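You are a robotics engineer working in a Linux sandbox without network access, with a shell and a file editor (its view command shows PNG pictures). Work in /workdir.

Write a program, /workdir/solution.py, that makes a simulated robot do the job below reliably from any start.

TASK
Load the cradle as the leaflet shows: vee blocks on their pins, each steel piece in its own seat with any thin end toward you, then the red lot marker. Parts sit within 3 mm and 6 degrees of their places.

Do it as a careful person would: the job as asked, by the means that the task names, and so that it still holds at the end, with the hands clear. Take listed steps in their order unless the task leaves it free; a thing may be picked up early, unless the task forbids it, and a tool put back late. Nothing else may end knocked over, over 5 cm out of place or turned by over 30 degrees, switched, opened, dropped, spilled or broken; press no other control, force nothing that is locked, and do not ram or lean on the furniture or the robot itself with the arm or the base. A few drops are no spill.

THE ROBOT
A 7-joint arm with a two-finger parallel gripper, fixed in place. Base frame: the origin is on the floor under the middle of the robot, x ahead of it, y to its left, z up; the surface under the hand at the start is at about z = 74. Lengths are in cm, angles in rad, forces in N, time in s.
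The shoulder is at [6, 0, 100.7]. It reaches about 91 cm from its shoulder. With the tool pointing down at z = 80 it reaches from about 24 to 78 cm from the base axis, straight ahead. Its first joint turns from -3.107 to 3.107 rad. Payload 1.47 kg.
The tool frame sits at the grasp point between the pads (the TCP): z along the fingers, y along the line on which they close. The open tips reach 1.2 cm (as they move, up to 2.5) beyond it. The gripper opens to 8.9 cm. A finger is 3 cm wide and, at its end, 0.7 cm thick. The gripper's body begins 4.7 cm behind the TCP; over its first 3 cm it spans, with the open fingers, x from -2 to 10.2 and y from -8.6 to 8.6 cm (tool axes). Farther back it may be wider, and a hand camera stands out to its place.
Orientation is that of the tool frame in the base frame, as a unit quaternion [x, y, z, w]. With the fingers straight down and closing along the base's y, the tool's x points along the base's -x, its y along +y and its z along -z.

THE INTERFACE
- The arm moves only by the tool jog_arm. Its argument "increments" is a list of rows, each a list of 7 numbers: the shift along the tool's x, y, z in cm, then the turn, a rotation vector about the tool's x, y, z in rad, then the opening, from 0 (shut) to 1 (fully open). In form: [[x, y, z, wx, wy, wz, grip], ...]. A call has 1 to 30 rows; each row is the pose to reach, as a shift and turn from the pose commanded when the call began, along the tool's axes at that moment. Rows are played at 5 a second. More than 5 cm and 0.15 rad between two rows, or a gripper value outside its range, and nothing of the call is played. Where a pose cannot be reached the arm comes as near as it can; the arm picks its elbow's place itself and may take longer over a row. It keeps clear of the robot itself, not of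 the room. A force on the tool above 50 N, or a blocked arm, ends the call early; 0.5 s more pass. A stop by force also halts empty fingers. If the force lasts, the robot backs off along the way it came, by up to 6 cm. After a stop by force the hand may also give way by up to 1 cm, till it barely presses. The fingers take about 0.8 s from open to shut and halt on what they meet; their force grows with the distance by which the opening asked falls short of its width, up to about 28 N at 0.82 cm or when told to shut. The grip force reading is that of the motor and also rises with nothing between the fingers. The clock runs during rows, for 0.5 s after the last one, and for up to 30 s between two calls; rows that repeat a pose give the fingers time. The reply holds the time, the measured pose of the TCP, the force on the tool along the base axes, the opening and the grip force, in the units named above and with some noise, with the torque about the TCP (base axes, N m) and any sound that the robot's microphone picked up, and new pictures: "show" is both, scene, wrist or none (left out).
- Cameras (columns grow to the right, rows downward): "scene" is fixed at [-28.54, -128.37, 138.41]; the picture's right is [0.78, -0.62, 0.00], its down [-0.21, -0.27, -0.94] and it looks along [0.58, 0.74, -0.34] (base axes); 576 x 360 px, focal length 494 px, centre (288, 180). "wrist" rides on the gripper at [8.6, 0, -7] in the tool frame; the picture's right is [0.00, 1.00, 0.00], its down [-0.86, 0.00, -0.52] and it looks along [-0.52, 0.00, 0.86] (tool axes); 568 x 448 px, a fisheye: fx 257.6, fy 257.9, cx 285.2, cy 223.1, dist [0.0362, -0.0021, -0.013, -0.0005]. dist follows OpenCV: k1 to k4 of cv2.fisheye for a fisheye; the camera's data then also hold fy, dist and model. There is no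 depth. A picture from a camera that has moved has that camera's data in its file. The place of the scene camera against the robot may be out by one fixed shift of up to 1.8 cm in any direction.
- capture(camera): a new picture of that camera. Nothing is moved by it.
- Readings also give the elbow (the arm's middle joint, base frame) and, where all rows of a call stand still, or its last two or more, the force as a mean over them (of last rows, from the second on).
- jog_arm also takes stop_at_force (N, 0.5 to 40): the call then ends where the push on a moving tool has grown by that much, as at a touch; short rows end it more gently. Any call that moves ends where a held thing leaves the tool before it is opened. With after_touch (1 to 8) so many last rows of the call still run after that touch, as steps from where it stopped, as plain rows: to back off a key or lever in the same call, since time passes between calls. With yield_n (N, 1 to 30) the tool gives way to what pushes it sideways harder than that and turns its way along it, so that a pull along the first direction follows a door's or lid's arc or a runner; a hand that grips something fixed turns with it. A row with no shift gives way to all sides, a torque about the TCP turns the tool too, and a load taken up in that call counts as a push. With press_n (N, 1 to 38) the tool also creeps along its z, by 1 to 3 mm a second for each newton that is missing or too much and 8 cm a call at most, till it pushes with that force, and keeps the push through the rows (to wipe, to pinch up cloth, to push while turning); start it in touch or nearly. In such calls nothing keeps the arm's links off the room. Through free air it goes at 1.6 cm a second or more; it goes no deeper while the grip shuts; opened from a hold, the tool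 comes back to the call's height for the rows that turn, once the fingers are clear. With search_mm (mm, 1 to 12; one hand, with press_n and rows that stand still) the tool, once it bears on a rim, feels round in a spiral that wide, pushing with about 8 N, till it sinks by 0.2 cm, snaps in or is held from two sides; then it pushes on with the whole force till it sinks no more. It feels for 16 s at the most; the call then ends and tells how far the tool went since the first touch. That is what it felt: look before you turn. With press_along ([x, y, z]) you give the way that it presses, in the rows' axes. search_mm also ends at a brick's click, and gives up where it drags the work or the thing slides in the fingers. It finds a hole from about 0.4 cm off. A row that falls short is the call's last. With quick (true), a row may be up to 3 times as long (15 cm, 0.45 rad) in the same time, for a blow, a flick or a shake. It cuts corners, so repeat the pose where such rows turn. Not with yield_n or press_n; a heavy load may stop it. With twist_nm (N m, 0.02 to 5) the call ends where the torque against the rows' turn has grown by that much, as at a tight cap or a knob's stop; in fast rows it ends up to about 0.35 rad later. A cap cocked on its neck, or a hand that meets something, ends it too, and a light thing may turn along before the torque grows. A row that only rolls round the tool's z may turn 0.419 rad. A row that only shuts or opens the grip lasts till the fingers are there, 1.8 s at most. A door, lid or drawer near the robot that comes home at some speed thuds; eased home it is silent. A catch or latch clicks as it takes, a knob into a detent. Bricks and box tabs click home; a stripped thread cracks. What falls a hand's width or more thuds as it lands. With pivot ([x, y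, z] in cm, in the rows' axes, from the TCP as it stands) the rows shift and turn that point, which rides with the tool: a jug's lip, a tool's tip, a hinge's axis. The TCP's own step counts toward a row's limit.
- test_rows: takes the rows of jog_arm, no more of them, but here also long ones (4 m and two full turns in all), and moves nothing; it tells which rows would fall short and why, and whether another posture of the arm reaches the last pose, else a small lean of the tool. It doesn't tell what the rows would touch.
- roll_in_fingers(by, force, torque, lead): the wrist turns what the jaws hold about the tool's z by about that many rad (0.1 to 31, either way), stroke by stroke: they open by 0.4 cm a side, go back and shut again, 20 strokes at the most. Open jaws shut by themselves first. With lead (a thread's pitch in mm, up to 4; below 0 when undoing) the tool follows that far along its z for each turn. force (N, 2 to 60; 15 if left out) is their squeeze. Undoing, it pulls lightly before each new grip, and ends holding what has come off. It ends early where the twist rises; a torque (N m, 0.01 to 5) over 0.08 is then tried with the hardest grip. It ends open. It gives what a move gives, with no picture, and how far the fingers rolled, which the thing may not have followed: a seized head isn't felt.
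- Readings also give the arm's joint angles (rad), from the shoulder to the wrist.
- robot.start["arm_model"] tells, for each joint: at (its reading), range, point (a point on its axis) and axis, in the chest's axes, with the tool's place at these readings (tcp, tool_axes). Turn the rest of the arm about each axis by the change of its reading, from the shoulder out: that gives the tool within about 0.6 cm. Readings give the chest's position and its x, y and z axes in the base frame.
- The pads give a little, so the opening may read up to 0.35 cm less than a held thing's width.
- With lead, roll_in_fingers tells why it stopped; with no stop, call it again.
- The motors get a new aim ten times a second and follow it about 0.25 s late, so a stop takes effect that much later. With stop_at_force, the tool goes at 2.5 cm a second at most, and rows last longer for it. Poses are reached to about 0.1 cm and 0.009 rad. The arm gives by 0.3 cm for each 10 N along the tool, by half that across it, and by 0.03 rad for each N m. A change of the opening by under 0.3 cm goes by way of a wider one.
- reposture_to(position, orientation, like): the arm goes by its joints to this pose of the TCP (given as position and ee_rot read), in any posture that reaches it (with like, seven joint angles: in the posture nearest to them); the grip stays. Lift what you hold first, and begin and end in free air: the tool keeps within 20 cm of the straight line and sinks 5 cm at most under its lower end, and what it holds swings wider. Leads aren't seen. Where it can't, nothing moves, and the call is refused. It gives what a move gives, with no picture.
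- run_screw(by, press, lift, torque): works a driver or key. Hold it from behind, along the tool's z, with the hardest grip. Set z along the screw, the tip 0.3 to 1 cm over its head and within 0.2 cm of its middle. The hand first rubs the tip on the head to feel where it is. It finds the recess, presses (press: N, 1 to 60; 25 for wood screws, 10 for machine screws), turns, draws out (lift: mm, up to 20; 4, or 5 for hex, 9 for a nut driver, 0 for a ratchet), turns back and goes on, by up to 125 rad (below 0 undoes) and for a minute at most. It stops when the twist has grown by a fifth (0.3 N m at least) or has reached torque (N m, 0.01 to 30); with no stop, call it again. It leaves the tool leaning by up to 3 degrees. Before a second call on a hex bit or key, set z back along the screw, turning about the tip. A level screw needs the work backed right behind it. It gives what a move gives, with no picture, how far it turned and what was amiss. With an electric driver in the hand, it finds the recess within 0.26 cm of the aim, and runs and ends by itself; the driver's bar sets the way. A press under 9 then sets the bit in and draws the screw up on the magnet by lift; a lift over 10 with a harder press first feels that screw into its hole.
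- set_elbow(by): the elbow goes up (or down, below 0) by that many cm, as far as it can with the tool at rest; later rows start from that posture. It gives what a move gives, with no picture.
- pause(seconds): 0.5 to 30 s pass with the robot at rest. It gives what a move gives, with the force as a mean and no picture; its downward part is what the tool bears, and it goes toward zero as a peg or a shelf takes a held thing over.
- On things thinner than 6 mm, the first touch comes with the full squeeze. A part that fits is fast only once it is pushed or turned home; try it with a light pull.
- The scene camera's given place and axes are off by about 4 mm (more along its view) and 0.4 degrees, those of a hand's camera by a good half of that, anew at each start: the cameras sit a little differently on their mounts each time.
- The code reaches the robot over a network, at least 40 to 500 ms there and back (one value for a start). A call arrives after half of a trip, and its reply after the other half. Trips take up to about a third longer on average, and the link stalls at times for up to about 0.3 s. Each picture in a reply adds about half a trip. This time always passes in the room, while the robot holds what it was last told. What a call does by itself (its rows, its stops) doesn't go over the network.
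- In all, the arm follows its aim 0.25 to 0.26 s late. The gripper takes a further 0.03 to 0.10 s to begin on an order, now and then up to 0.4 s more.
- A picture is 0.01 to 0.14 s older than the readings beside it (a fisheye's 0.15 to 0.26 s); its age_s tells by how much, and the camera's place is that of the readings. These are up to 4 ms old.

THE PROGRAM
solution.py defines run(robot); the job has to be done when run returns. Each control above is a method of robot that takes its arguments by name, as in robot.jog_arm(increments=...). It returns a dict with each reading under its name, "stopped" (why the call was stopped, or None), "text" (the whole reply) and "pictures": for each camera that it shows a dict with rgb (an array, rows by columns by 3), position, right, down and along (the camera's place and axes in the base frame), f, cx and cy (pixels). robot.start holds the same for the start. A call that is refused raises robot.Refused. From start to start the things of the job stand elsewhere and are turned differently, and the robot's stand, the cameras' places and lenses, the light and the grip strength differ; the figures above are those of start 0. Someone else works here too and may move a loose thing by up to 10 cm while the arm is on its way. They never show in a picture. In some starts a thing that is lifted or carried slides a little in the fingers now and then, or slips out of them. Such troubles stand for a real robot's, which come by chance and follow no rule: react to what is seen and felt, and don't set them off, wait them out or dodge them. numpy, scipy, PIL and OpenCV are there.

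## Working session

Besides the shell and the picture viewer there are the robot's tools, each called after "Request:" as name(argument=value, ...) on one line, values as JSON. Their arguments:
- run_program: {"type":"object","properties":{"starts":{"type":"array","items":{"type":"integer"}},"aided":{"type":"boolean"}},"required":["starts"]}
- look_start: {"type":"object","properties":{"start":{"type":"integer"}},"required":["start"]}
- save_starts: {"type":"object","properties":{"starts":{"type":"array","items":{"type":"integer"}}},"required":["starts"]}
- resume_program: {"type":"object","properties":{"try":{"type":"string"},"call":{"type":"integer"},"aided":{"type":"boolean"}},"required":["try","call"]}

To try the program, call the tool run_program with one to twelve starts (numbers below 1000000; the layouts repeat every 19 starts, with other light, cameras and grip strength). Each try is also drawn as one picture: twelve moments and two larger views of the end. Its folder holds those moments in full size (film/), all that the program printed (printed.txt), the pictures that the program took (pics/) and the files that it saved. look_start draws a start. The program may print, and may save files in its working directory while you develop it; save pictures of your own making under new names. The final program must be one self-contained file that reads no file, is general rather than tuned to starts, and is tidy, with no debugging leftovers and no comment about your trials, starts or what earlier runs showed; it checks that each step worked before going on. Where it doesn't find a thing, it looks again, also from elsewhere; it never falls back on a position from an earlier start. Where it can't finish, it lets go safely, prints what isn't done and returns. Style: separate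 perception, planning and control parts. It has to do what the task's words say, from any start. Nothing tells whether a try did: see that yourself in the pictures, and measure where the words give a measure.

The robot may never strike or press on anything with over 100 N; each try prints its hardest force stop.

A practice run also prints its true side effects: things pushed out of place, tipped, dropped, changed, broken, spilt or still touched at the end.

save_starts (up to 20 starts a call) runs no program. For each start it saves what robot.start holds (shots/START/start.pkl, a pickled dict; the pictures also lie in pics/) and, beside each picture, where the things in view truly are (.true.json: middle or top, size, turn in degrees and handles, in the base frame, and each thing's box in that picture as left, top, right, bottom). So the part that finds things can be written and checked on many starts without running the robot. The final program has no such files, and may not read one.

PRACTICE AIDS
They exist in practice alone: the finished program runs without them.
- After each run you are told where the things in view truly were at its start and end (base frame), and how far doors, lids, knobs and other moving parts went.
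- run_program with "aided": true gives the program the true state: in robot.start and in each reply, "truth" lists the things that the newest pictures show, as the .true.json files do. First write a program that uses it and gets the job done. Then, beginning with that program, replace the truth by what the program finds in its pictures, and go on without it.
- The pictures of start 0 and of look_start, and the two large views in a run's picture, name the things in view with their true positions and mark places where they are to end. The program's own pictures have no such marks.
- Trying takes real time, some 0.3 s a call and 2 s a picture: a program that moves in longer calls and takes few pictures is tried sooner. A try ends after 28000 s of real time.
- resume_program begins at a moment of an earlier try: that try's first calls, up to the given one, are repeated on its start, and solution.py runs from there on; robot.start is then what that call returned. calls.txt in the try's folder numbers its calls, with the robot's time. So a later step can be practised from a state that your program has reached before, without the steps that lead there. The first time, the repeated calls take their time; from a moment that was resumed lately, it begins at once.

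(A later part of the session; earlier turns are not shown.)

```bash
cd /workdir && ls -la . src dev data tmp runs | head -120 && cat src/0_models.py
```

```text
.:
total 48
drwxr-xr-x 10 agent agent 4096 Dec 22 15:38 .
drwxr-xr-x 22 root  root  4096 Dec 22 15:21 ..
drwxr-xr-x  2 agent agent 4096 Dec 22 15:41 data
drwxr-xr-x  2 agent agent 4096 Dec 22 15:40 dev
drwxr-xr-x  2 agent agent 4096 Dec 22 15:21 pics
drwxr-xr-x 24 agent agent 4096 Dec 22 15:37 runs
drwxr-xr-x 41 agent agent 4096 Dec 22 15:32 shots
-rw-r--r--  1 agent agent 5579 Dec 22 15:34 solution.py
drwxr-xr-x  2 agent agent 4096 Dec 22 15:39 src
drwxr-xr-x  3 agent agent 4096 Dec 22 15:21 start0
drwxr-xr-x  2 agent agent 4096 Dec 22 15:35 tmp

data:
total 225272
drwxr-xr-x  2 agent agent     4096 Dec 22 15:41 .
drwxr-xr-x 10 agent agent     4096 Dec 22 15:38 ..
-rw-r--r--  1 agent agent     2052 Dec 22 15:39 c0.pkl
-rw-r--r--  1 agent agent     2052 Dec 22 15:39 c1.pkl
-rw-r--r--  1 agent agent     2052 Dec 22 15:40 c10.pkl
-rw-r--r--  1 agent agent     2052 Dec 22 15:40 c11.pkl
-rw-r--r--  1 agent agent     2052 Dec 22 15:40 c12.pkl
-rw-r--r--  1 agent agent     2052 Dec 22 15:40 c13.pkl
-rw-r--r--  1 agent agent     2052 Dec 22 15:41 c14.pkl
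-rw-r--r--  1 agent agent     2052 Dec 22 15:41 c15.pkl
-rw-r--r--  1 agent agent     2052 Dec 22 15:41 c16.pkl
-rw-r--r--  1 agent agent     2052 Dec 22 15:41 c17.pkl
-rw-r--r--  1 agent agent     2052 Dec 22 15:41 c18.pkl
-rw-r--r--  1 agent agent     2052 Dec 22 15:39 c2.pkl
-rw-r--r--  1 agent agent     2052 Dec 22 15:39 c3.pkl
-rw-r--r--  1 agent agent     2052 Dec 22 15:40 c4.pkl
-rw-r--r--  1 agent agent     2052 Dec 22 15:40 c5.pkl
-rw-r--r--  1 agent agent     2052 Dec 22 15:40 c6.pkl
-rw-r--r--  1 agent agent     2052 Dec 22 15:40 c7.pkl
-rw-r--r--  1 agent agent     2052 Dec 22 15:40 c8.pkl
-rw-r--r--  1 agent agent     2052 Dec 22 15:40 c9.pkl
-rw-r--r--  1 agent agent 12133694 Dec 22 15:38 s0.pkl
-rw-r--r--  1 agent agent 12133704 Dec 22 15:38 s1.pkl
-rw-r--r--  1 agent agent 12133757 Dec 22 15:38 s10.pkl
-rw-r--r--  1 agent agent 12133696 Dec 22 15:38 s11.pkl
-rw-r--r--  1 agent agent 12133709 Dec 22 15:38 s12.pkl
-rw-r--r--  1 agent agent 12133736 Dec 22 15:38 s13.pkl
-rw-r--r--  1 agent agent 12133724 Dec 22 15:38 s14.pkl
-rw-r--r--  1 agent agent 12133721 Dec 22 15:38 s15.pkl
-rw-r--r--  1 agent agent 12133699 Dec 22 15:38 s16.pkl
-rw-r--r--  1 agent agent 12133573 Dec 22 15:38 s17.pkl
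-rw-r--r--  1 agent agent 12133732 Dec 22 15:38 s18.pkl
-rw-r--r--  1 agent agent 12133695 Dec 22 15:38 s2.pkl
-rw-r--r--  1 agent agent 12133725 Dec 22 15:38 s3.pkl
-rw-r--r--  1 agent agent 12133734 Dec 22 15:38 s4.pkl
-rw-r--r--  1 agent agent 12133709 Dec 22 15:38 s5.pkl
-rw-r--r--  1 agent agent 12133559 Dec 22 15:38 s6.pkl
-rw-r--r--  1 agent agent 12133678 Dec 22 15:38 s7.pkl
-rw-r--r--  1 agent agent 12133712 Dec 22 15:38 s8.pkl
-rw-r--r--  1 agent agent 12133691 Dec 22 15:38 s9.pkl

dev:
total 52
drwxr-xr-x  2 agent agent 4096 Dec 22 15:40 .
drwxr-xr-x 10 agent agent 4096 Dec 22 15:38 ..
-rw-r--r--  1 agent agent 1579 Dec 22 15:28 base.py
-rw-r--r--  1 agent agent 1405 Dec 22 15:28 cam.py
-rw-r--r--  1 agent agent 1330 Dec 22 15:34 coarse.py
-rw-r--r--  1 agent agent 2844 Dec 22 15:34 collect.py
-rw-r--r--  1 agent agent 2353 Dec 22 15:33 geo0.py
-rw-r--r--  1 agent agent 1957 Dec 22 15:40 lib.py
-rw-r--r--  1 agent agent  218 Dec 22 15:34 t1.py
-rw-r--r--  1 agent agent  842 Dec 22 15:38 t2.py
-rw-r--r--  1 agent agent 2595 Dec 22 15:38 t3.py
-rw-r--r--  1 agent agent  738 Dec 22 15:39 t4.py
-rw-r--r--  1 agent agent 2269 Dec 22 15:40 t5.py

runs:
total 96
drwxr-xr-x 24 agent agent 4096 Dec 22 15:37 .
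drwxr-xr-x 10 agent agent 4096 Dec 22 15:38 ..
drwxr-xr-x  3 agent agent 4096 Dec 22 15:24 002_start1
drwxr-xr-x  4 agent agent 4096 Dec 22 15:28 003_start0
drwxr-xr-x  4 agent agent 4096 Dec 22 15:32 005_start0
drwxr-xr-x  4 agent agent 4096 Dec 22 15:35 006_start0
drwxr-xr-x  4 agent agent 4096 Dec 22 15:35 006_start17
drwxr-xr-x  4 agent agent 4096 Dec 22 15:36 007_start1
drwxr-xr-x  4 agent agent 4096 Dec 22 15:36 007_start2
drwxr-xr-x  4 agent agent 4096 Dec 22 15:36 007_start3
drwxr-xr-x  4 agent agent 4096 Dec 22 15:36 007_start4
drwxr-xr-x  4 agent agent 4096 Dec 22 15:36 007_start5
drwxr-xr-x  4 agent agent 4096 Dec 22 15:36 007_start6
drwxr-xr-x  4 agent agent 4096 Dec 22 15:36 007_start7
drwxr-xr-x  4 agent agent 4096 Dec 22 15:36 007_start8
drwxr-xr-x  4 agent agent 4096 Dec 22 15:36 007_start9
drwxr-xr-x  4 agent agent 4096 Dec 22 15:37 008_start10
drwxr-xr-x  4 agent agent 4096 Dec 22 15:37 008_start11
drwxr-xr-x  4 agent agent 4096 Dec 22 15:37 008_start12
drwxr-xr-x  4 agent agent 4096 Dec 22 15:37 008_start13
drwxr-xr-x  4 agent agent 4096 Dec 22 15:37 008_start14
drwxr-xr-x  4 agent agent 4096 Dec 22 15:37 008_start15
drwxr-xr-x  4 agent agent 4096 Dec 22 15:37 008_start16
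drwxr-xr-x  4 agent agent 4096 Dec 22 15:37 008_start18

src:
total 32
drwxr-xr-x  2 agent agent  4096 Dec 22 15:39 .
drwxr-xr-x 10 agent agent  4096 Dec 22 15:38 ..
-rw-r--r--  1 agent agent  8966 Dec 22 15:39 0_models.py
-rw-r--r--  1 agent agent 11673 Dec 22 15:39 1_percept.py

tmp:
total 14120
drwxr-xr-x  2 agent agent    4096 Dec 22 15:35 .
drwxr-xr-x 10 agent agent    4096 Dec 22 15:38 ..
-rw-r--r--  1 agent agent 3119788 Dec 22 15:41 m1.png
-rw-r--r--  1 agent agent 5132730 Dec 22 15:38 m2.png
-rw-r--r--  1 agent agent 3064207 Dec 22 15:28 m3.png
-rw-r--r--  1 agent agent 3108944 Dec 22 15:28 m4.png
-rw-r--r--  1 agent agent     466 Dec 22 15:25 mont.py
-rw-r--r--  1 agent agent     426 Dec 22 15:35 showshots.py
-rw-r--r--  1 agent agent     946 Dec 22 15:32 tab.py
"""Load the cradle as its leaflet shows: vee blocks, steel pieces, lot marker.

The file has five parts: models of the things, perception, planning, control and
the job that ties them together. Lengths are in cm, angles in rad, forces in N.
"""
from collections import namedtuple
from itertools import product

import cv2
import numpy as np
from scipy.spatial import ConvexHull
from scipy.spatial.transform import Rotation

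# =============================================================================
# Models: poses, solids, and the shapes of the things and of the hand
# =============================================================================

X, Y, Z = np.eye(3)


def unit(v):
    return v / (np.linalg.norm(v, axis=-1, keepdims=True) + 1e-12)


def turn(rotation_vector):
    return Rotation.from_rotvec(rotation_vector).as_matrix()


def turn_vector(matrix):
    return Rotation.from_matrix(matrix).as_rotvec()


def angle_between(a, b):
    return np.arctan2(np.linalg.norm(np.cross(a, b)), np.dot(a, b))


def swing(a, b):
    """The shortest rotation vector that takes direction a to direction b."""
    return unit(np.cross(a, b)) * angle_between(a, b)


def ramp(value, low, high):
    """0 at low, 1 at high, and level beyond them."""
    return np.clip((value - low) / (high - low), 0, 1)


def grid(*axes):
    return np.stack(np.meshgrid(*axes, indexing="ij"), -1)


class Pose:
    """A rigid transform: position p and rotation matrix R."""

    def __init__(self, p=(0, 0, 0), R=np.eye(3)):
        self.p, self.R = np.array(p, float), np.array(R, float)

    def __matmul__(self, other):
        return Pose(self.apply(other.p), self.R @ other.R)

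    def inverse(self):
        return Pose(-self.p @ self.R, self.R.T)

    def apply(self, points):
        return np.asarray(points, float) @ self.R.T + self.p

    def local(self, points):
        return (np.asarray(points, float) - self.p) @ self.R

    def shifted(self, by):
        return Pose(self.p + by, self.R)

    def turned(self, rotation_vector, about=None):
        R, about = turn(rotation_vector), self.p if about is None else about
        return Pose(about + R @ (self.p - about), R @ self.R)


def line_points(a, b, spacing):
    """Points spread along a segment, with their directions."""
    a, b = np.array(a, float), np.array(b, float)
    count = max(1, int(np.linalg.norm(b - a) / spacing))
    steps = (np.arange(count)[:, None] + 0.5) / count
    return np.hstack([a + steps * (b - a), np.tile(unit(b - a), (count, 1))])


def box(xs, ys, zs):
    return np.array(list(product(xs, ys, zs)), float)


def ring(radius, z, count=16):
    angles = np.arange(count) * 2 * np.pi / count
    return np.c_[radius * np.cos(angles), radius * np.sin(angles), np.full(count, z)]


def drum(z0, z1, radius, count=16):
    return np.vstack([ring(radius, z0, count), ring(radius, z1, count)])


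def prism_edges(corners, depth, spacing):
    """Edge points of a polygon that is drawn out along the vector depth."""
    corners = np.array(corners, float)
    segments = []
    for a, b in zip(corners, np.roll(corners, -1, 0)):
        segments += [(a, b), (a + depth, b + depth), (a, a + depth)]
    return np.vstack([line_points(a, b, spacing) for a, b in segments])


class Solid:
    """A union of convex pieces, with points on its sharp edges."""

    def __init__(self, pieces, edges=np.zeros((0, 6)), steps=()):
        self.pieces, self.edges, self.steps = pieces, edges, steps
        self.corners = np.vstack(pieces)
        self.radius = np.linalg.norm(self.corners, axis=1).max()
        faces = [np.unique(ConvexHull(piece).equations.round(5), axis=0) for piece in pieces]
        most = max(map(len, faces))
        faces = np.array([np.resize(f, (most, 4)) for f in faces], np.float32).transpose(1, 0, 2)
        self.normals, self.offsets = faces[..., :3], faces[..., 3:]

    @classmethod
    def turned(cls, steps, spacing=0.4):
        """A round part along z; each step is (from, to, radius)."""
        circles = []
        for z0, z1, radius in steps:
            for z in (z0, z1):
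                points = ring(radius, z, int(2 * np.pi * radius / (0.6 * spacing)))
                circles.append(np.hstack([points, unit(np.cross(Z, points))]))
        return cls([drum(*step) for step in steps], np.vstack(circles), steps)

    def distance(self, points):
        """Signed distance of points from the surface; it never overestimates."""
        return (self.normals @ points.T.astype(np.float32) + self.offsets).max(0).min(0)

    def first_hit(self, origin, directions, grow=0.0):
        """Where rays enter the solid, in lengths of their directions; inf for a miss."""
        slope = self.normals @ directions.T.astype(np.float32)
        height = self.normals @ origin[:, None].astype(np.float32) + self.offsets - np.float32(grow)
        with np.errstate(divide="ignore", invalid="ignore"):
            at = -height / slope
        enter = np.where(slope < 0, at, 0).max(0)
        leave = np.where(slope >= 0, at, np.inf).min(0)
        return np.where(enter < leave, enter, np.inf).min(0)

    def outline(self, eye):
        """Edge points seen from eye, their outward directions and which are silhouette."""
        edges = [self.edges]
        away = np.hypot(eye[0], eye[1])
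        for z0, z1, radius in self.steps:
            for side in (-1, 1) if away > radius else ():
                angle = np.arctan2(eye[1], eye[0]) + side * np.arccos(radius / away)
                foot = radius * np.array([np.cos(angle), np.sin(angle), 0])
                edges.append(line_points(foot + z0 * Z, foot + z1 * Z, 0.35))
        edges = np.vstack(edges)
        edges = edges[self.first_hit(eye, edges[:, :3] - eye, -0.02) > 1]
        points = edges[:, :3]
        across = unit(np.cross(edges[:, 3:], points - eye))
        ahead, behind = (np.isinf(self.first_hit(eye, points + s * across - eye)) for s in (0.06, -0.06))
        across[behind] *= -1
        keep = ~(ahead & behind)
        return points[keep], across[keep], (ahead | behind)[keep]


def vee_block(height):
    """A block with its origin in the middle of its foot, long along x."""
    half, flat, notch = 2.2, 1.9, height - 1.1
    profile = [(-half, 0), (half, 0), (half, height), (flat, height),
               (0, notch), (-flat, height), (-half, height)]
    wing = [(-0.5, 0), (half, 0), (half, height), (flat, height), (0, notch), (-0.5, notch - 0.3)]
    pieces = [np.array([(side * x, y, z) for x, z in wing for y in (-1, 1)]) for side in (-1, 1)]
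    return Solid(pieces, prism_edges([(x, -1, z) for x, z in profile], 2 * Y, 0.28))


# The cradle's frame lies on the bench under its middle: x away from the robot, y to the left.
RAIL_X, RAIL_TOP, BAR_Y, BAR_HALF = 4.2, 2.4, 16.9, 1.1
SEAT_PITCH, PIN_GAP, PIN_HEIGHT, MARKER_PIN_HEIGHT = 6.2, 2.6, 0.8, 1.4


def cradle_solid():
    x0, x1, y0, y1 = RAIL_X - BAR_HALF, RAIL_X + BAR_HALF, BAR_Y - BAR_HALF, BAR_Y + BAR_HALF
    pieces = [box((s * x0, s * x1), (-y1, y1), (0, RAIL_TOP)) for s in (-1, 1)]
    pieces += [box((-x1, x1), (s * y0, s * y1), (0, RAIL_TOP)) for s in (-1, 1)]
    rims = [[(-x, -y, 0), (x, -y, 0), (x, y, 0), (-x, y, 0)] for x, y in ((x0, y0), (x1, y1))]
    return Solid(pieces, np.vstack([prism_edges(rim, RAIL_TOP * Z, 0.6) for rim in rims]))


Kind = namedtuple("Kind", "name colour solid")
LOW = Kind("low vee block", "blue", vee_block(2.6))
HIGH = Kind("high vee block", "yellow", vee_block(3.29))
MARKER = Kind("lot marker", "red", Solid.turned([(0, 3.2, 1.3), (3.2, 4.4, 0.85)]))
DARK = Kind("dark round blank", "steel", Solid.turned([(-6.5, 6.5, 1.4)]))
BRIGHT = Kind("bright round blank", "steel", Solid.turned([(-6.2, 6.2, 1.3)]))
STEPPED = Kind("rusty stepped blank", "rust", Solid.turned([(-6.5, 2.7, 1.5), (2.7, 6.5, 0.9)]))
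SHAFT = Kind("flanged shaft", "steel", Solid.turned([(-6.65, -5.85, 1.7), (-5.85, 5.4, 1.2), (5.4, 6.65, 1.0)]))
CRADLE = Kind("cradle", "steel", cradle_solid())


class Body:
    """A thing of some kind at some pose."""

    def __init__(self, kind, pose):
        self.kind, self.solid, self.pose = kind, kind.solid, pose

    def distance(self, points):
        return self.solid.distance(self.pose.local(points))

    def first_hit(self, origin, directions, grow=0.0):
        return self.solid.first_hit(self.pose.local(origin), directions @ self.pose.R, grow)


def finger_reach(opening):
    """How far the fingertips stand beyond the TCP; they move on an arc."""
    return np.interp(opening, [0, 2.2, 4.5, 6.7, 8.9], [2.5, 2.5, 2.35, 1.95, 1.25])


def finger_boxes(opening):
    """Tip, pad and knuckle of both fingers in the tool frame."""
    inner, tip = opening / 2, finger_reach(opening)
    sections = ((1.5, 0.7, 0.0, 2.0), (1.5, 1.25, 2.0, 4.3), (1.7, 1.9, 4.3, 7.2))
    return [box((-half, half), (side * inner, side * (inner + thick)), (tip - far, tip - near))
            for side in (-1, 1) for half, thick, near, far in sections]
```

```bash
cd /workdir && cat src/1_percept.py && cat dev/lib.py
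```

```text
# =============================================================================
# Perception: pictures, colours, and the fitting of models to edges
# =============================================================================


class Camera:
    """What is learnt about the hand camera during a run."""

    def __init__(self):
        self.error = np.zeros(10)  # shift, turn, focal length, centre, edge bias
        self.bench_tint = None


class View:
    """One picture of the hand camera."""

    def __init__(self, picture, camera, tool, opening):
        self.picture, self.camera, self.tool, self.opening = picture, camera, tool, opening
        self.rgb = cv2.GaussianBlur(picture["rgb"].astype(np.float32), (0, 0), 0.6)
        self.apply_calibration()
        self.usable = self._free_of_hand()
        self._evidence = {}

    def apply_calibration(self):
        picture, error = self.picture, self.camera.error
        U, _, V = np.linalg.svd(np.array([picture["right"], picture["down"], picture["along"]]).T)
        self.pose = Pose(picture["position"], U @ V) @ Pose(error[:3], turn(error[3:6]))
        self.focal = np.array([picture["f"], picture["fy"]]) * (1 + error[6])
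        self.centre = np.array([picture["cx"], picture["cy"]]) + error[7:9]

    def _distortion(self, angle):
        return np.polyval([*self.picture["dist"][::-1], 1], np.minimum(angle, 1.3) ** 2)

    def project(self, points):
        q = self.pose.local(points)
        off_axis = np.hypot(q[..., 0], q[..., 1]) + 1e-9
        angle = np.arctan2(off_axis, q[..., 2])
        return q[..., :2] * (angle * self._distortion(angle) / off_axis)[..., None] * self.focal + self.centre

    def mask(self, pieces, grow=0):
        """The pixels that convex pieces cover, widened by some pixels."""
        mask = np.zeros(self.rgb.shape[:2], np.uint8)
        for corners in pieces:
            sights = unit(corners - self.pose.p)
            axes = turn(swing(Z, sights.mean(0) + 1e-6))
            flat = sights @ axes
            if flat[:, 2].min() < 0.05 or (sights @ self.pose.R[:, 2]).max() < 0.3:
                continue
            rim = corners[cv2.convexHull((flat[:, :2] / flat[:, 2:]).astype(np.float32), returnPoints=False)[:, 0]]
            rim = np.linspace(rim, np.roll(rim, -1, 0), 10, endpoint=False, axis=1).reshape(-1, 3)
            cv2.fillPoly(mask, [np.round(self.project(rim) * 8).astype(np.int32)], 1, shift=3)
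        if grow:
            mask = cv2.dilate(mask, cv2.getStructuringElement(cv2.MORPH_ELLIPSE, (2 * grow + 1,) * 2))
        return mask > 0

    def cover(self, bodies, grow=0):
        return self.mask([b.pose.apply(piece) for b in bodies for piece in b.solid.pieces], grow)

    def _free_of_hand(self):
        rows, columns = np.indices(self.rgb.shape[:2])
        across, down = (columns - self.centre[0]) / self.focal[0], (rows - self.centre[1]) / self.focal[1]
        fingers = self.mask([self.tool.apply(b) for b in finger_boxes(self.opening)], 4)
        linkage = (down > 0.44) & (np.abs(across) > 0.055 * self.opening)
        return (np.hypot(across, down) < 1.08) & (down < 0.63) & ~fingers & ~linkage

    def chroma(self):
        """Log ratios of red and of blue to green."""
        logs = np.log(self.rgb + 4)
        return logs[..., ::2] - logs[..., 1:2]

    def evidence(self, colour):
        """For each pixel, from 0 to 1: is it of this material? Colours count from the bench's."""
        if colour not in self._evidence:
            red, blue = np.moveaxis(self.chroma() - self.camera.bench_tint, -1, 0)
            value = COLOURS[colour](red, blue)
            if colour == "steel":
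                value = np.where(self.rgb[..., 1] > 249, np.minimum(value, 0.5), value)
            self._evidence[colour] = value.astype(np.float32)
        return self._evidence[colour]


COLOURS = {
    "blue": lambda r, b: ramp(b - r, 0.36, 0.66),
    "yellow": lambda r, b: ramp(-b - 1.5 * r, 0.15, 0.45),
    "red": lambda r, b: ramp(r + b, 0.25, 0.45) * ramp(r, 0.25, 0.45),
    "rust": lambda r, b: ramp(r + 0.6 * b, 0.1, 0.17) * ramp(r, 0.1, 0.2) * ramp(r + b, 0.42, 0.3),
    "wood": lambda r, b: ramp(r - b, 0.1, 0.22) * ramp(r + 0.6 * b, 0.17, 0.1) * ramp(-b - 1.5 * r, 0.4, 0.2),
    "steel": lambda r, b: ramp(b, 0.035, 0.09) * ramp(b - r, 0.6, 0.4) * ramp(r, 0.2, 0.1),
    "bench": lambda r, b: ramp(np.hypot(1.5 * r, b), 0.09, 0.05),
}


def sample(image, pixels):
    """Bilinear values of an image at an array of pixel positions; 0 outside."""
    pixels = np.asarray(pixels, np.float32)
    if image.dtype == bool:
        return sample(image.view(np.uint8), np.round(pixels)) > 0
    if pixels.size == 0:
        return np.zeros(pixels.shape[:-1] + image.shape[2:], image.dtype)
    values = cv2.remap(image, pixels.reshape(len(pixels), -1, 2), None, cv2.INTER_LINEAR)
    return values.reshape(pixels.shape[:-1] + image.shape[2:])


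def bench_tint(view, height):
    """The commonest light colour within the arm's reach is that of the bench."""
    pixels = view.project(grid(np.arange(25, 90), np.arange(-60, 60), [height]).reshape(-1, 3))
    rgb = sample(view.rgb, pixels)
    light = sample(view.usable, pixels) & (rgb.max(1) < 250) & (rgb[:, 2] < 1.15 * rgb[:, 0]) & (rgb[:, 1] > 50)
    tints = sample(view.chroma(), pixels)[light]
    seeds = tints[::max(1, len(tints) // 200)]
    tint = seeds[(np.linalg.norm(seeds[:, None] - tints, axis=2) < 0.03).sum(1).argmax()]
    for _ in range(5):
        tint = tints[np.linalg.norm(tints - tint, axis=1) < 0.05].mean(0)
    return tint


def hidden(eye, points, bodies, grow=0.15):
    """Which of the points lie behind or in one of the bodies."""
    rays = points - eye
    sights = unit(rays)
    result = np.zeros(len(points), bool)
    for body in bodies:
        near = np.linalg.norm(np.cross(sights, body.pose.p - eye), axis=1) < body.solid.radius + grow
        if near.any():
            result[near] |= body.first_hit(eye, rays[near], grow) < 1
    return result


Edges = namedtuple("Edges", "points pixels normals pull outer offset weight")


def measure_edges(view, body, others, reach, by_colour):
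    """Find the picture's edges next to the body's, up to reach pixels away.

    offset is how many pixels they lie farther out; pull is how many pixels a
    model edge moves outward for each cm of shift in the base frame.
    """
    points, across, outer = body.solid.outline(body.pose.local(view.pose.p))
    points, across = body.pose.apply(points), across @ body.pose.R.T
    pixels = view.project(points)
    keep = sample(view.usable, pixels) & (outer | (not by_colour))
    keep[keep] = ~hidden(view.pose.p, points[keep], others)
    points, across, outer, pixels = points[keep], across[keep], outer[keep], pixels[keep]
    if len(points) < 4:
        return None
    jacobian = np.stack([(view.project(points + 0.01 * axis) - pixels) / 0.01 for axis in (X, Y, Z)], -1)
    along = unit(np.einsum("nij,nj->ni", jacobian, np.cross(across, points - view.pose.p)))
    normals = along[:, ::-1] * [1, -1]
    normals *= np.sign(np.einsum("ni,nij,nj->n", normals, jacobian, across))[:, None]

    gap = 3 if by_colour else 1
    steps = np.arange(-2 * reach - gap, 2 * reach + gap + 1) / 2
    lines = pixels[:, None] + steps[:, None] * normals[:, None]
    image = view.evidence(body.kind.colour) if by_colour else view.rgb
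    profile = sum(sample(image, lines + side * along[:, None]) for side in (-1, 0, 1)) / 3
    drop = profile[:, :-2 * gap] - profile[:, 2 * gap:]
    if by_colour:
        strength, enough = drop, (0.15, 0.5)
    else:
        grey = drop.mean(-1, keepdims=True)
        strength, enough = np.linalg.norm(drop - 0.6 * grey, axis=-1), (1.5, 5.0)
    usable = sample(view.usable, lines)
    strength = strength * (usable[:, :-2 * gap] & usable[:, 2 * gap:])
    before, here, after = strength[:, :-2], strength[:, 1:-1], strength[:, 2:]
    steps = steps[gap + 1:-gap - 1]
    merit = here * (here >= before) * (here > after) * np.exp(-0.5 * (steps / (0.8 * reach)) ** 2)
    best = np.arange(len(points)), merit.argmax(1)
    bend = np.minimum(before[best] - 2 * here[best] + after[best], -1e-6)
    offset = steps[best[1]] + 0.25 * np.clip((before[best] - after[best]) / bend, -1, 1)
    weight = ramp(here[best], *enough) * (merit[best] > 0)
    return Edges(points, pixels, normals, np.einsum("ni,nij->nj", normals, jacobian), outer, offset, weight)


def robust_step(jacobian, offset, weight, noise, prior_offset, prior_spread):
    """One step of a least-squares fit that discounts outliers and respects a prior."""
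    stiffness = 1 / np.asarray(prior_spread, float) ** 2
    step = np.zeros(jacobian.shape[1])
    for scale in noise * np.array([4, 2, 1, 1, 1]):
        w = weight / (1 + ((offset - jacobian @ step) / scale) ** 2) ** 2 / (3 * noise) ** 2
        step = np.linalg.solve(jacobian.T @ (w[:, None] * jacobian) + np.diag(stiffness),
                               jacobian.T @ (w * offset) + stiffness * prior_offset)
    return step


# A stage of a fit: how many pixels to search, by colour or by contrast, and the noise to expect.
COARSE = ((14, True, 4.0), (10, True, 3.0), (6, True, 2.0), (4, True, 1.5))
FINE = ((3, False, 1.0), (2, False, 0.7), (2, False, 0.6))


def fit(body, views, others, spread, stages, anchor=None, axes=np.eye(3)):
    """Move a body onto its edges; spread is its freedom from anchor along and about axes."""
    anchor = anchor or body.pose
    for reach, by_colour, noise in stages:
        rows = []
        for view in views:
            e = measure_edges(view, body, others, reach, by_colour)
            if e:
                rows.append(np.c_[e.pull @ axes, np.cross(e.points - body.pose.p, e.pull) @ axes, e.offset, e.weight])
        if not rows:
            break
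        rows = np.vstack(rows)
        back = np.r_[(anchor.p - body.pose.p) @ axes, turn_vector(anchor.R @ body.pose.R.T) @ axes]
        step = robust_step(rows[:, :6], rows[:, 6], rows[:, 7], noise, back, spread)
        body.pose = body.pose.turned(axes @ step[3:]).shifted(axes @ step[:3])
    return body


def calibrate(camera, views, bodies, others, stages, lens=1.0):
    """Fit the camera's mounting and the places of bodies that stand on the bench together."""
    spread = np.r_[0.3, 0.3, 0.5, [0.006] * 3, 0.005 * lens, [1.0 * lens] * 2, 0.3, 1.0, [1.0, 1.0, 0.2] * len(bodies)]
    for reach, by_colour, noise in stages:
        rows = []
        for view, (index, body) in product(views, enumerate(bodies)):
            e = measure_edges(view, body, [b for b in bodies + others if b is not body], reach, by_colour)
            if not e:
                continue
            row = np.zeros((len(e.points), len(spread) + 2))
            row[:, 0:3] = -e.pull @ view.pose.R
            row[:, 3:6] = -np.cross(e.points - view.pose.p, e.pull) @ view.pose.R
            row[:, 6] = (e.normals * (e.pixels - view.centre)).sum(1)
            row[:, 7:11] = np.c_[e.normals, e.outer, e.pull[:, 2]]
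            row[:, 11 + 3 * index:14 + 3 * index] = np.c_[e.pull[:, :2], np.cross(e.points - body.pose.p, e.pull)[:, 2]]
            row[:, -2:] = np.c_[e.offset, e.weight]
            rows.append(row)
        rows = np.vstack(rows)
        back = np.r_[-camera.error, np.zeros(len(spread) - 10)]
        step = robust_step(rows[:, :-2], rows[:, -2] - rows[:, 9] * camera.error[9], rows[:, -1], noise, back, spread)
        camera.error = camera.error + step[:10]
        for body, (x, y, yaw) in zip(bodies, step[11:].reshape(-1, 3)):
            body.pose = body.pose.turned(yaw * Z).shifted([x, y, step[10]])
        for view in views:
            view.apply_calibration()


import glob,pickle,sys,time
sys.path.append('/workdir/tmp'); from mont import mont
exec(compile(''.join(open(f).read() for f in sorted(glob.glob('/workdir/src/*.py'))),'/workdir/solution.py','exec'))
np.set_printoptions(suppress=True,precision=3,linewidth=200)
KINDS={k.name:k for k in (LOW,HIGH,MARKER,DARK,BRIGHT,STEPPED,SHAFT)}
def mkview(r,cam): return View(r['pictures']['wrist'],cam,Pose(r['position'],Rotation.from_quat(r['ee_rot']).as_matrix()),r['opening'])
def load(s):
    b,st,sh=pickle.load(open(f'/workdir/data/s{s}.pkl','rb'))
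    th={}
    for r in [st]+[r for n,r in sh]:
        for t in r['truth']:
            if not any(u['name']==t['name'] and np.linalg.norm(np.subtract(u['centre'],t['centre']))<1 for u in th.values()): th[len(th)]=t
    cam=Camera(); V=[mkview(r,cam) for n,r in sh]; cam.bench_tint=bench_tint(V[0],74)
    return b,cam,V,list(th.values())
def draw(v,bodies,scale=2,mask=False):
    im=v.picture['rgb'][:,:,::-1].copy()
    if mask: im[~v.usable]=im[~v.usable]//2+np.uint8([0,60,0])
    im=cv2.resize(im,None,fx=scale,fy=scale,interpolation=cv2.INTER_CUBIC)
    for b in bodies:
        p,a,o=b.solid.outline(b.pose.local(v.pose.p))
        for (x,y),oo in zip((v.project(b.pose.apply(p))+.5)*scale-.5,o):
            if abs(x)<5000 and abs(y)<5000: cv2.circle(im,(int(round(x)),int(round(y))),1 if scale>1.4 else 0,(0,255,0) if oo else (255,0,255),-1)
    return im
def crop(v,bodies,size=300,half=None):
    uv=v.project(bodies[0].pose.apply(bodies[0].solid.corners)); c=(uv.max(0)+uv.min(0))/2; h=half or np.ptp(uv,axis=0).max()/2*1.25+5
    sc=min(size/(2*h),8); im=draw(v,bodies,sc)
    return cv2.getRectSubPix(im,(size,size),tuple(map(float,np.round(c*sc))))
def loadcal(s):
    b,cam,V,th=load(s); cam.error,L=pickle.load(open(f'/workdir/data/c{s}.pkl','rb'))
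    for v in V: v.apply_calibration(); v.usable=v._free_of_hand()
    return cam,V,th,[Body({**KINDS,'cradle':CRADLE}[n],Pose(p,R)) for n,p,R in L]
```

```bash
cd /workdir && cat dev/coarse.py dev/collect.py dev/t4.py dev/t5.py
```

```text
def find_cradle(cam):
    res=0.4
    xs=np.arange(10,110,res); ys=np.arange(-80,80,res); X,Y=np.meshgrid(xs,ys,indexing='ij')
    uv=cam.proj(np.stack([X,Y,np.full_like(X,76.)],-1)).astype(np.float32)
    im=cv2.remap(cv2.GaussianBlur(cam.rgb,(0,0),0.8),uv[...,0],uv[...,1],cv2.INTER_LINEAR).astype(np.float32)+4
    a=np.log(im[...,0]/im[...,1]); b=np.log(im[...,2]/im[...,1]); g=im[...,1]
    ok=(g>100)&(uv[...,1]<330)&(im.max(-1)<257)&(b<-0.03)
    H,ea,eb=np.histogram2d(a[ok],b[ok],bins=60,range=[[-.3,.3],[-.5,.1]]); H=cv2.GaussianBlur(H,(0,0),1.5)
    i,j=np.unravel_index(H.argmax(),H.shape); a-=ea[i]+.005; b-=eb[j]+.005
    T=((np.hypot(a,b)<0.07)&(g>60)).astype(np.float32); S=((b-a>0.1)&(b-a<0.7)&(g>45)).astype(np.float32)
    best=(-9,)
    k=np.arange(-55,56)*res; KX,KY=np.meshgrid(k,k,indexing='ij')
    for ang in np.radians(np.arange(-90,90,3)):
        u=np.abs(KX*np.cos(ang)+KY*np.sin(ang)); v=np.abs(-KX*np.sin(ang)+KY*np.cos(ang))
        d=np.maximum(u-4.2,v-16.8)
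        ring=(np.abs(d)<1.0).astype(np.float32); hole=(d<-2.5).astype(np.float32); out=((d>1.8)&(d<3.5)).astype(np.float32)
        sc=cv2.filter2D(S-T,-1,ring/ring.sum()-0.5*hole/hole.sum()-0.5*out/out.sum())/2
        i,j=np.unravel_index(sc.argmax(),sc.shape)
        if sc[i,j]>best[0]: best=(sc[i,j],xs[i],ys[j],ang)
    return best
import pickle,time
from scipy.spatial.transform import Rotation as Rot
def rv(v): return Rot.from_rotvec(v).as_matrix()
def Rz(a): return rv([0,0,a])
R0=np.diag([1.,-1,-1]); SH=np.array([6,0,0.]); CAMP=np.array([8.6,0,-7.0])
def topolar(p,R):
    az=np.arctan2(p[1],p[0]-6); M=Rz(-az)@R@R0; z=M[:,2]
    ax=np.cross([0,0,1],z); s=np.linalg.norm(ax); sw=ax*(np.arctan2(s,z[2])/s) if s>1e-9 else ax
    T=rv(sw).T@M
    return np.array([az,np.hypot(p[0]-6,p[1]),p[2],sw[0],sw[1],np.arctan2(T[1,0],T[0,0])])
def frompolar(q):
    return np.array([6+q[1]*np.cos(q[0]),q[1]*np.sin(q[0]),q[2]]),Rz(q[0])@rv([q[3],q[4],0])@Rz(q[5])@R0
class Arm:
    def __init__(s,robot):
        s.r=robot; s.grip=1.0; s.upd(robot.start); s.cp,s.cR=s.p,s.R; s.shots=[]
    def upd(s,rep):
        s.rep=rep; s.p=np.array(rep['position']); s.R=Rot.from_quat(rep['ee_rot']).as_matrix(); return rep
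    def play(s,poses,**kw):
        rows=[[*map(float,s.cR.T@(p-s.cp)),*map(float,Rot.from_matrix(s.cR.T@R).as_rotvec()),s.grip] for p,R in poses]
        s.upd(s.r.jog_arm(increments=rows,**kw)); s.cp,s.cR=poses[-1]
        e=np.linalg.norm(s.p-s.cp); ea=Rot.from_matrix(s.cR.T@s.R).magnitude()
        if e>1 or ea>0.02 or s.rep['stopped']:
            print('OFF',e,ea,s.rep['text']); s.cp,s.cR=s.p,s.R
    def go(s,p,R,**kw):
        a=topolar(s.cp,s.cR); b=topolar(p,R); j7=s.rep['joint angles'][6]
        a[5]+=2*np.pi*np.round((-j7-a[5])/(2*np.pi)); d=b-a
        n=int(np.ceil(max(1e-3,np.linalg.norm([d[0]*max(a[1],b[1]),d[1],d[2]])/4.5,(abs(d[0]+d[5])+np.hypot(d[3],d[4])+0.6*abs(d[0]))/0.14)))
        poses=[frompolar(a+d*k/n) for k in range(1,n+1)]; poses+=poses[-1:]*2
        while len(poses)>20: s.play(poses[:20]); poses=poses[20:]
        s.play(poses,**kw)
    def shot(s,p,R,name):
        s.go(np.array(p,float),R,show='wrist'); s.shots.append((name,s.rep)); return Cam(s.rep['pictures']['wrist'])
def run(robot):
    a=Arm(robot)
    best=(-9,)
    for az in (-0.1,0.6):
        c=a.shot(*frompolar([az,42,110,0,-0.45,0]),'over')
        best=max(best,find_cradle(c)); print(best)
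        if best[0]>0.6: break
    print(a.rep['joint angles']); a.upd(robot.set_elbow(by=20)); print(a.rep['joint angles'],a.p-a.cp)
    O=np.array([best[1],best[2],74]); F=Rz(best[3])
    def view(u,v,h,yaw,tilt,name):
        R=F@Rz(yaw)@rv([0,-tilt,0])@R0
        a.shot(O+F@[u,v,h]-R@CAMP,R,name)
    for u,v in ((-10,30),(5,28),(-8,8),(-8,-12),(-10,-35),(5,-33)):
        p=O+F@[u,v,0]; az=np.arctan2(p[1],p[0]-6)
        view(u,v,30,0.6*(az-best[3]),0.45,'survey')
    view(2,-16,19,-np.pi/2,0,'cal')
    view(-4,0,17,-np.pi/2,0,'cal')
    view(-9,-6,19,-2.3,0,'cal')
    view(9,0,19,0,0,'cal')
    view(-8,0,19,0,0.6,'cal')
    view(4,0,17,np.pi/2,0,'cal')
    view(-2,18,19,np.pi/2,0,'cal')
    pickle.dump((best,robot.start,a.shots),open('shots.pkl','wb'))
from lib import *
out={}
for s in map(int,sys.argv[1:]):
    b,cam,V,th=load(s); t0=time.time()
    cr=Body(CRADLE,Pose([b[1],b[2],74],turn(b[3]*Z)))
    T=[t for t in th if 'vee' in t['name']]
    B=[Body(KINDS[t['name']],Pose([*t['centre'][:2],74],turn(np.radians(t['yaw'])*Z))) for t in T]
    calibrate(cam,V,[cr]+B,[],COARSE+FINE+FINE[-1:])
    d=np.array([x.pose.p[:2]-t['centre'][:2] for x,t in zip(B,T)])
    print(s,cam.error*[1,1,1,1e3,1e3,1e3,1e3,1,1,1],cr.pose.p,turn_vector(cr.pose.R)[2].round(4),d.mean(0),d.std(0),round(time.time()-t0,1))
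    pickle.dump((cam.error,[(x.kind.name,x.pose.p,x.pose.R) for x in [cr]+B]),open(f'../data/c{s}.pkl','wb'))
mont([draw(V[i],[cr]+B,1.7,True) for i in (3,8,11,13)],2,'../tmp/m1.png')
from lib import *
names='bl bw hlow hhigh flat nlow nhigh | xo_t xi_t yo_t yi_t top xo_b xi_b yo_b yi_b front_b'.replace('| ','').split()
allr=[]
for s in range(0,19,2):
    cam,V,th,B=loadcal(s); rows=[]; n=11+3*len(B)
    for view,(index,body) in product(V[1:],enumerate(B)):
        e=measure_edges(view,body,[b for b in B if b is not body],2,False)
        if not e: continue
        row=np.zeros((len(e.points),n+len(names)+2))
        row[:, 0:3] = -e.pull @ view.pose.R
        row[:, 3:6] = -np.cross(e.points - view.pose.p, e.pull) @ view.pose.R
        row[:, 6] = (e.normals * (e.pixels - view.centre)).sum(1)
        row[:, 7:11] = np.c_[e.normals, e.outer, e.pull[:, 2]]
        row[:, 11 + 3 * index:14 + 3 * index] = np.c_[e.pull[:, :2], np.cross(e.points - body.pose.p, e.pull)[:, 2]]
        x,y,z=body.pose.local(e.points).T; gx,gy,gz=(e.pull@body.pose.R).T; gx=gx*np.sign(x); gy=gy*np.sign(y); ax=abs(x); ay=abs(y)
        if index:
            lo=body.kind is LOW; H=body.solid.corners[:,2].max(); t=np.clip(ax/1.9,0,1); top=(z>0.01)&(ax<2.19)|(z>H-.01)
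            row[:,n:n+7]=np.c_[gx*(ax>2.19),gy*(ay>.99),gz*top*t*lo,gz*top*t*(not lo),gx*top*t*(ax<2.0),gz*top*(1-t)*lo,gz*top*(1-t)*(not lo)]
        else:
            t=z>RAIL_TOP-.01; b=z<.01; xo=ax>RAIL_X+BAR_HALF-.01; yo=ay>BAR_Y+BAR_HALF-.01; xi=abs(ax-RAIL_X+BAR_HALF)<.01; yi=abs(ay-BAR_Y+BAR_HALF)<.01
            row[:,n+7:-2]=np.c_[gx*xo*t,gx*xi*t,gy*yo*t,gy*yi*t,gz*t,gx*xo*b,gx*xi*b,gy*yo*b,gy*yi*b,gx*xo*b*(x<0)]
        row[:,-2:]=np.c_[e.offset-e.outer*cam.error[9],e.weight]; rows.append(row)
    rows=np.vstack(rows); spread=np.r_[0.3,0.3,0.5,[0.006]*3,0.005,1,1,.3,1,[1,1,.2]*len(B),[.2]*len(names)]
    st=robust_step(rows[:,:-2],rows[:,-2],rows[:,-1],.6,np.r_[-cam.error,np.zeros(len(spread)-10)],spread)
    allr.append(np.r_[st[n:],B[0].pose.p[2]+st[10],(cam.error+st[:10])[6:10]*[1e3,1,1,1]])
    if s<5:
        print(s,'mad',np.median(abs(rows[:,-2])))
        for v in V[7:]:
            c=Body(CRADLE,B[0].pose); fit(c,[v],B[1:],[1,1,1,1e-4,1e-4,.1],FINE); print('   ',c.pose.p-B[0].pose.p,turn_vector(c.pose.R@B[0].pose.R.T)[2].round(4))
for nm,m,sd in zip(names+['z','f','cx','cy','bias'],np.mean(allr,0),np.std(allr,0)): print(nm,m.round(3),sd.round(3),end=' | ')
```

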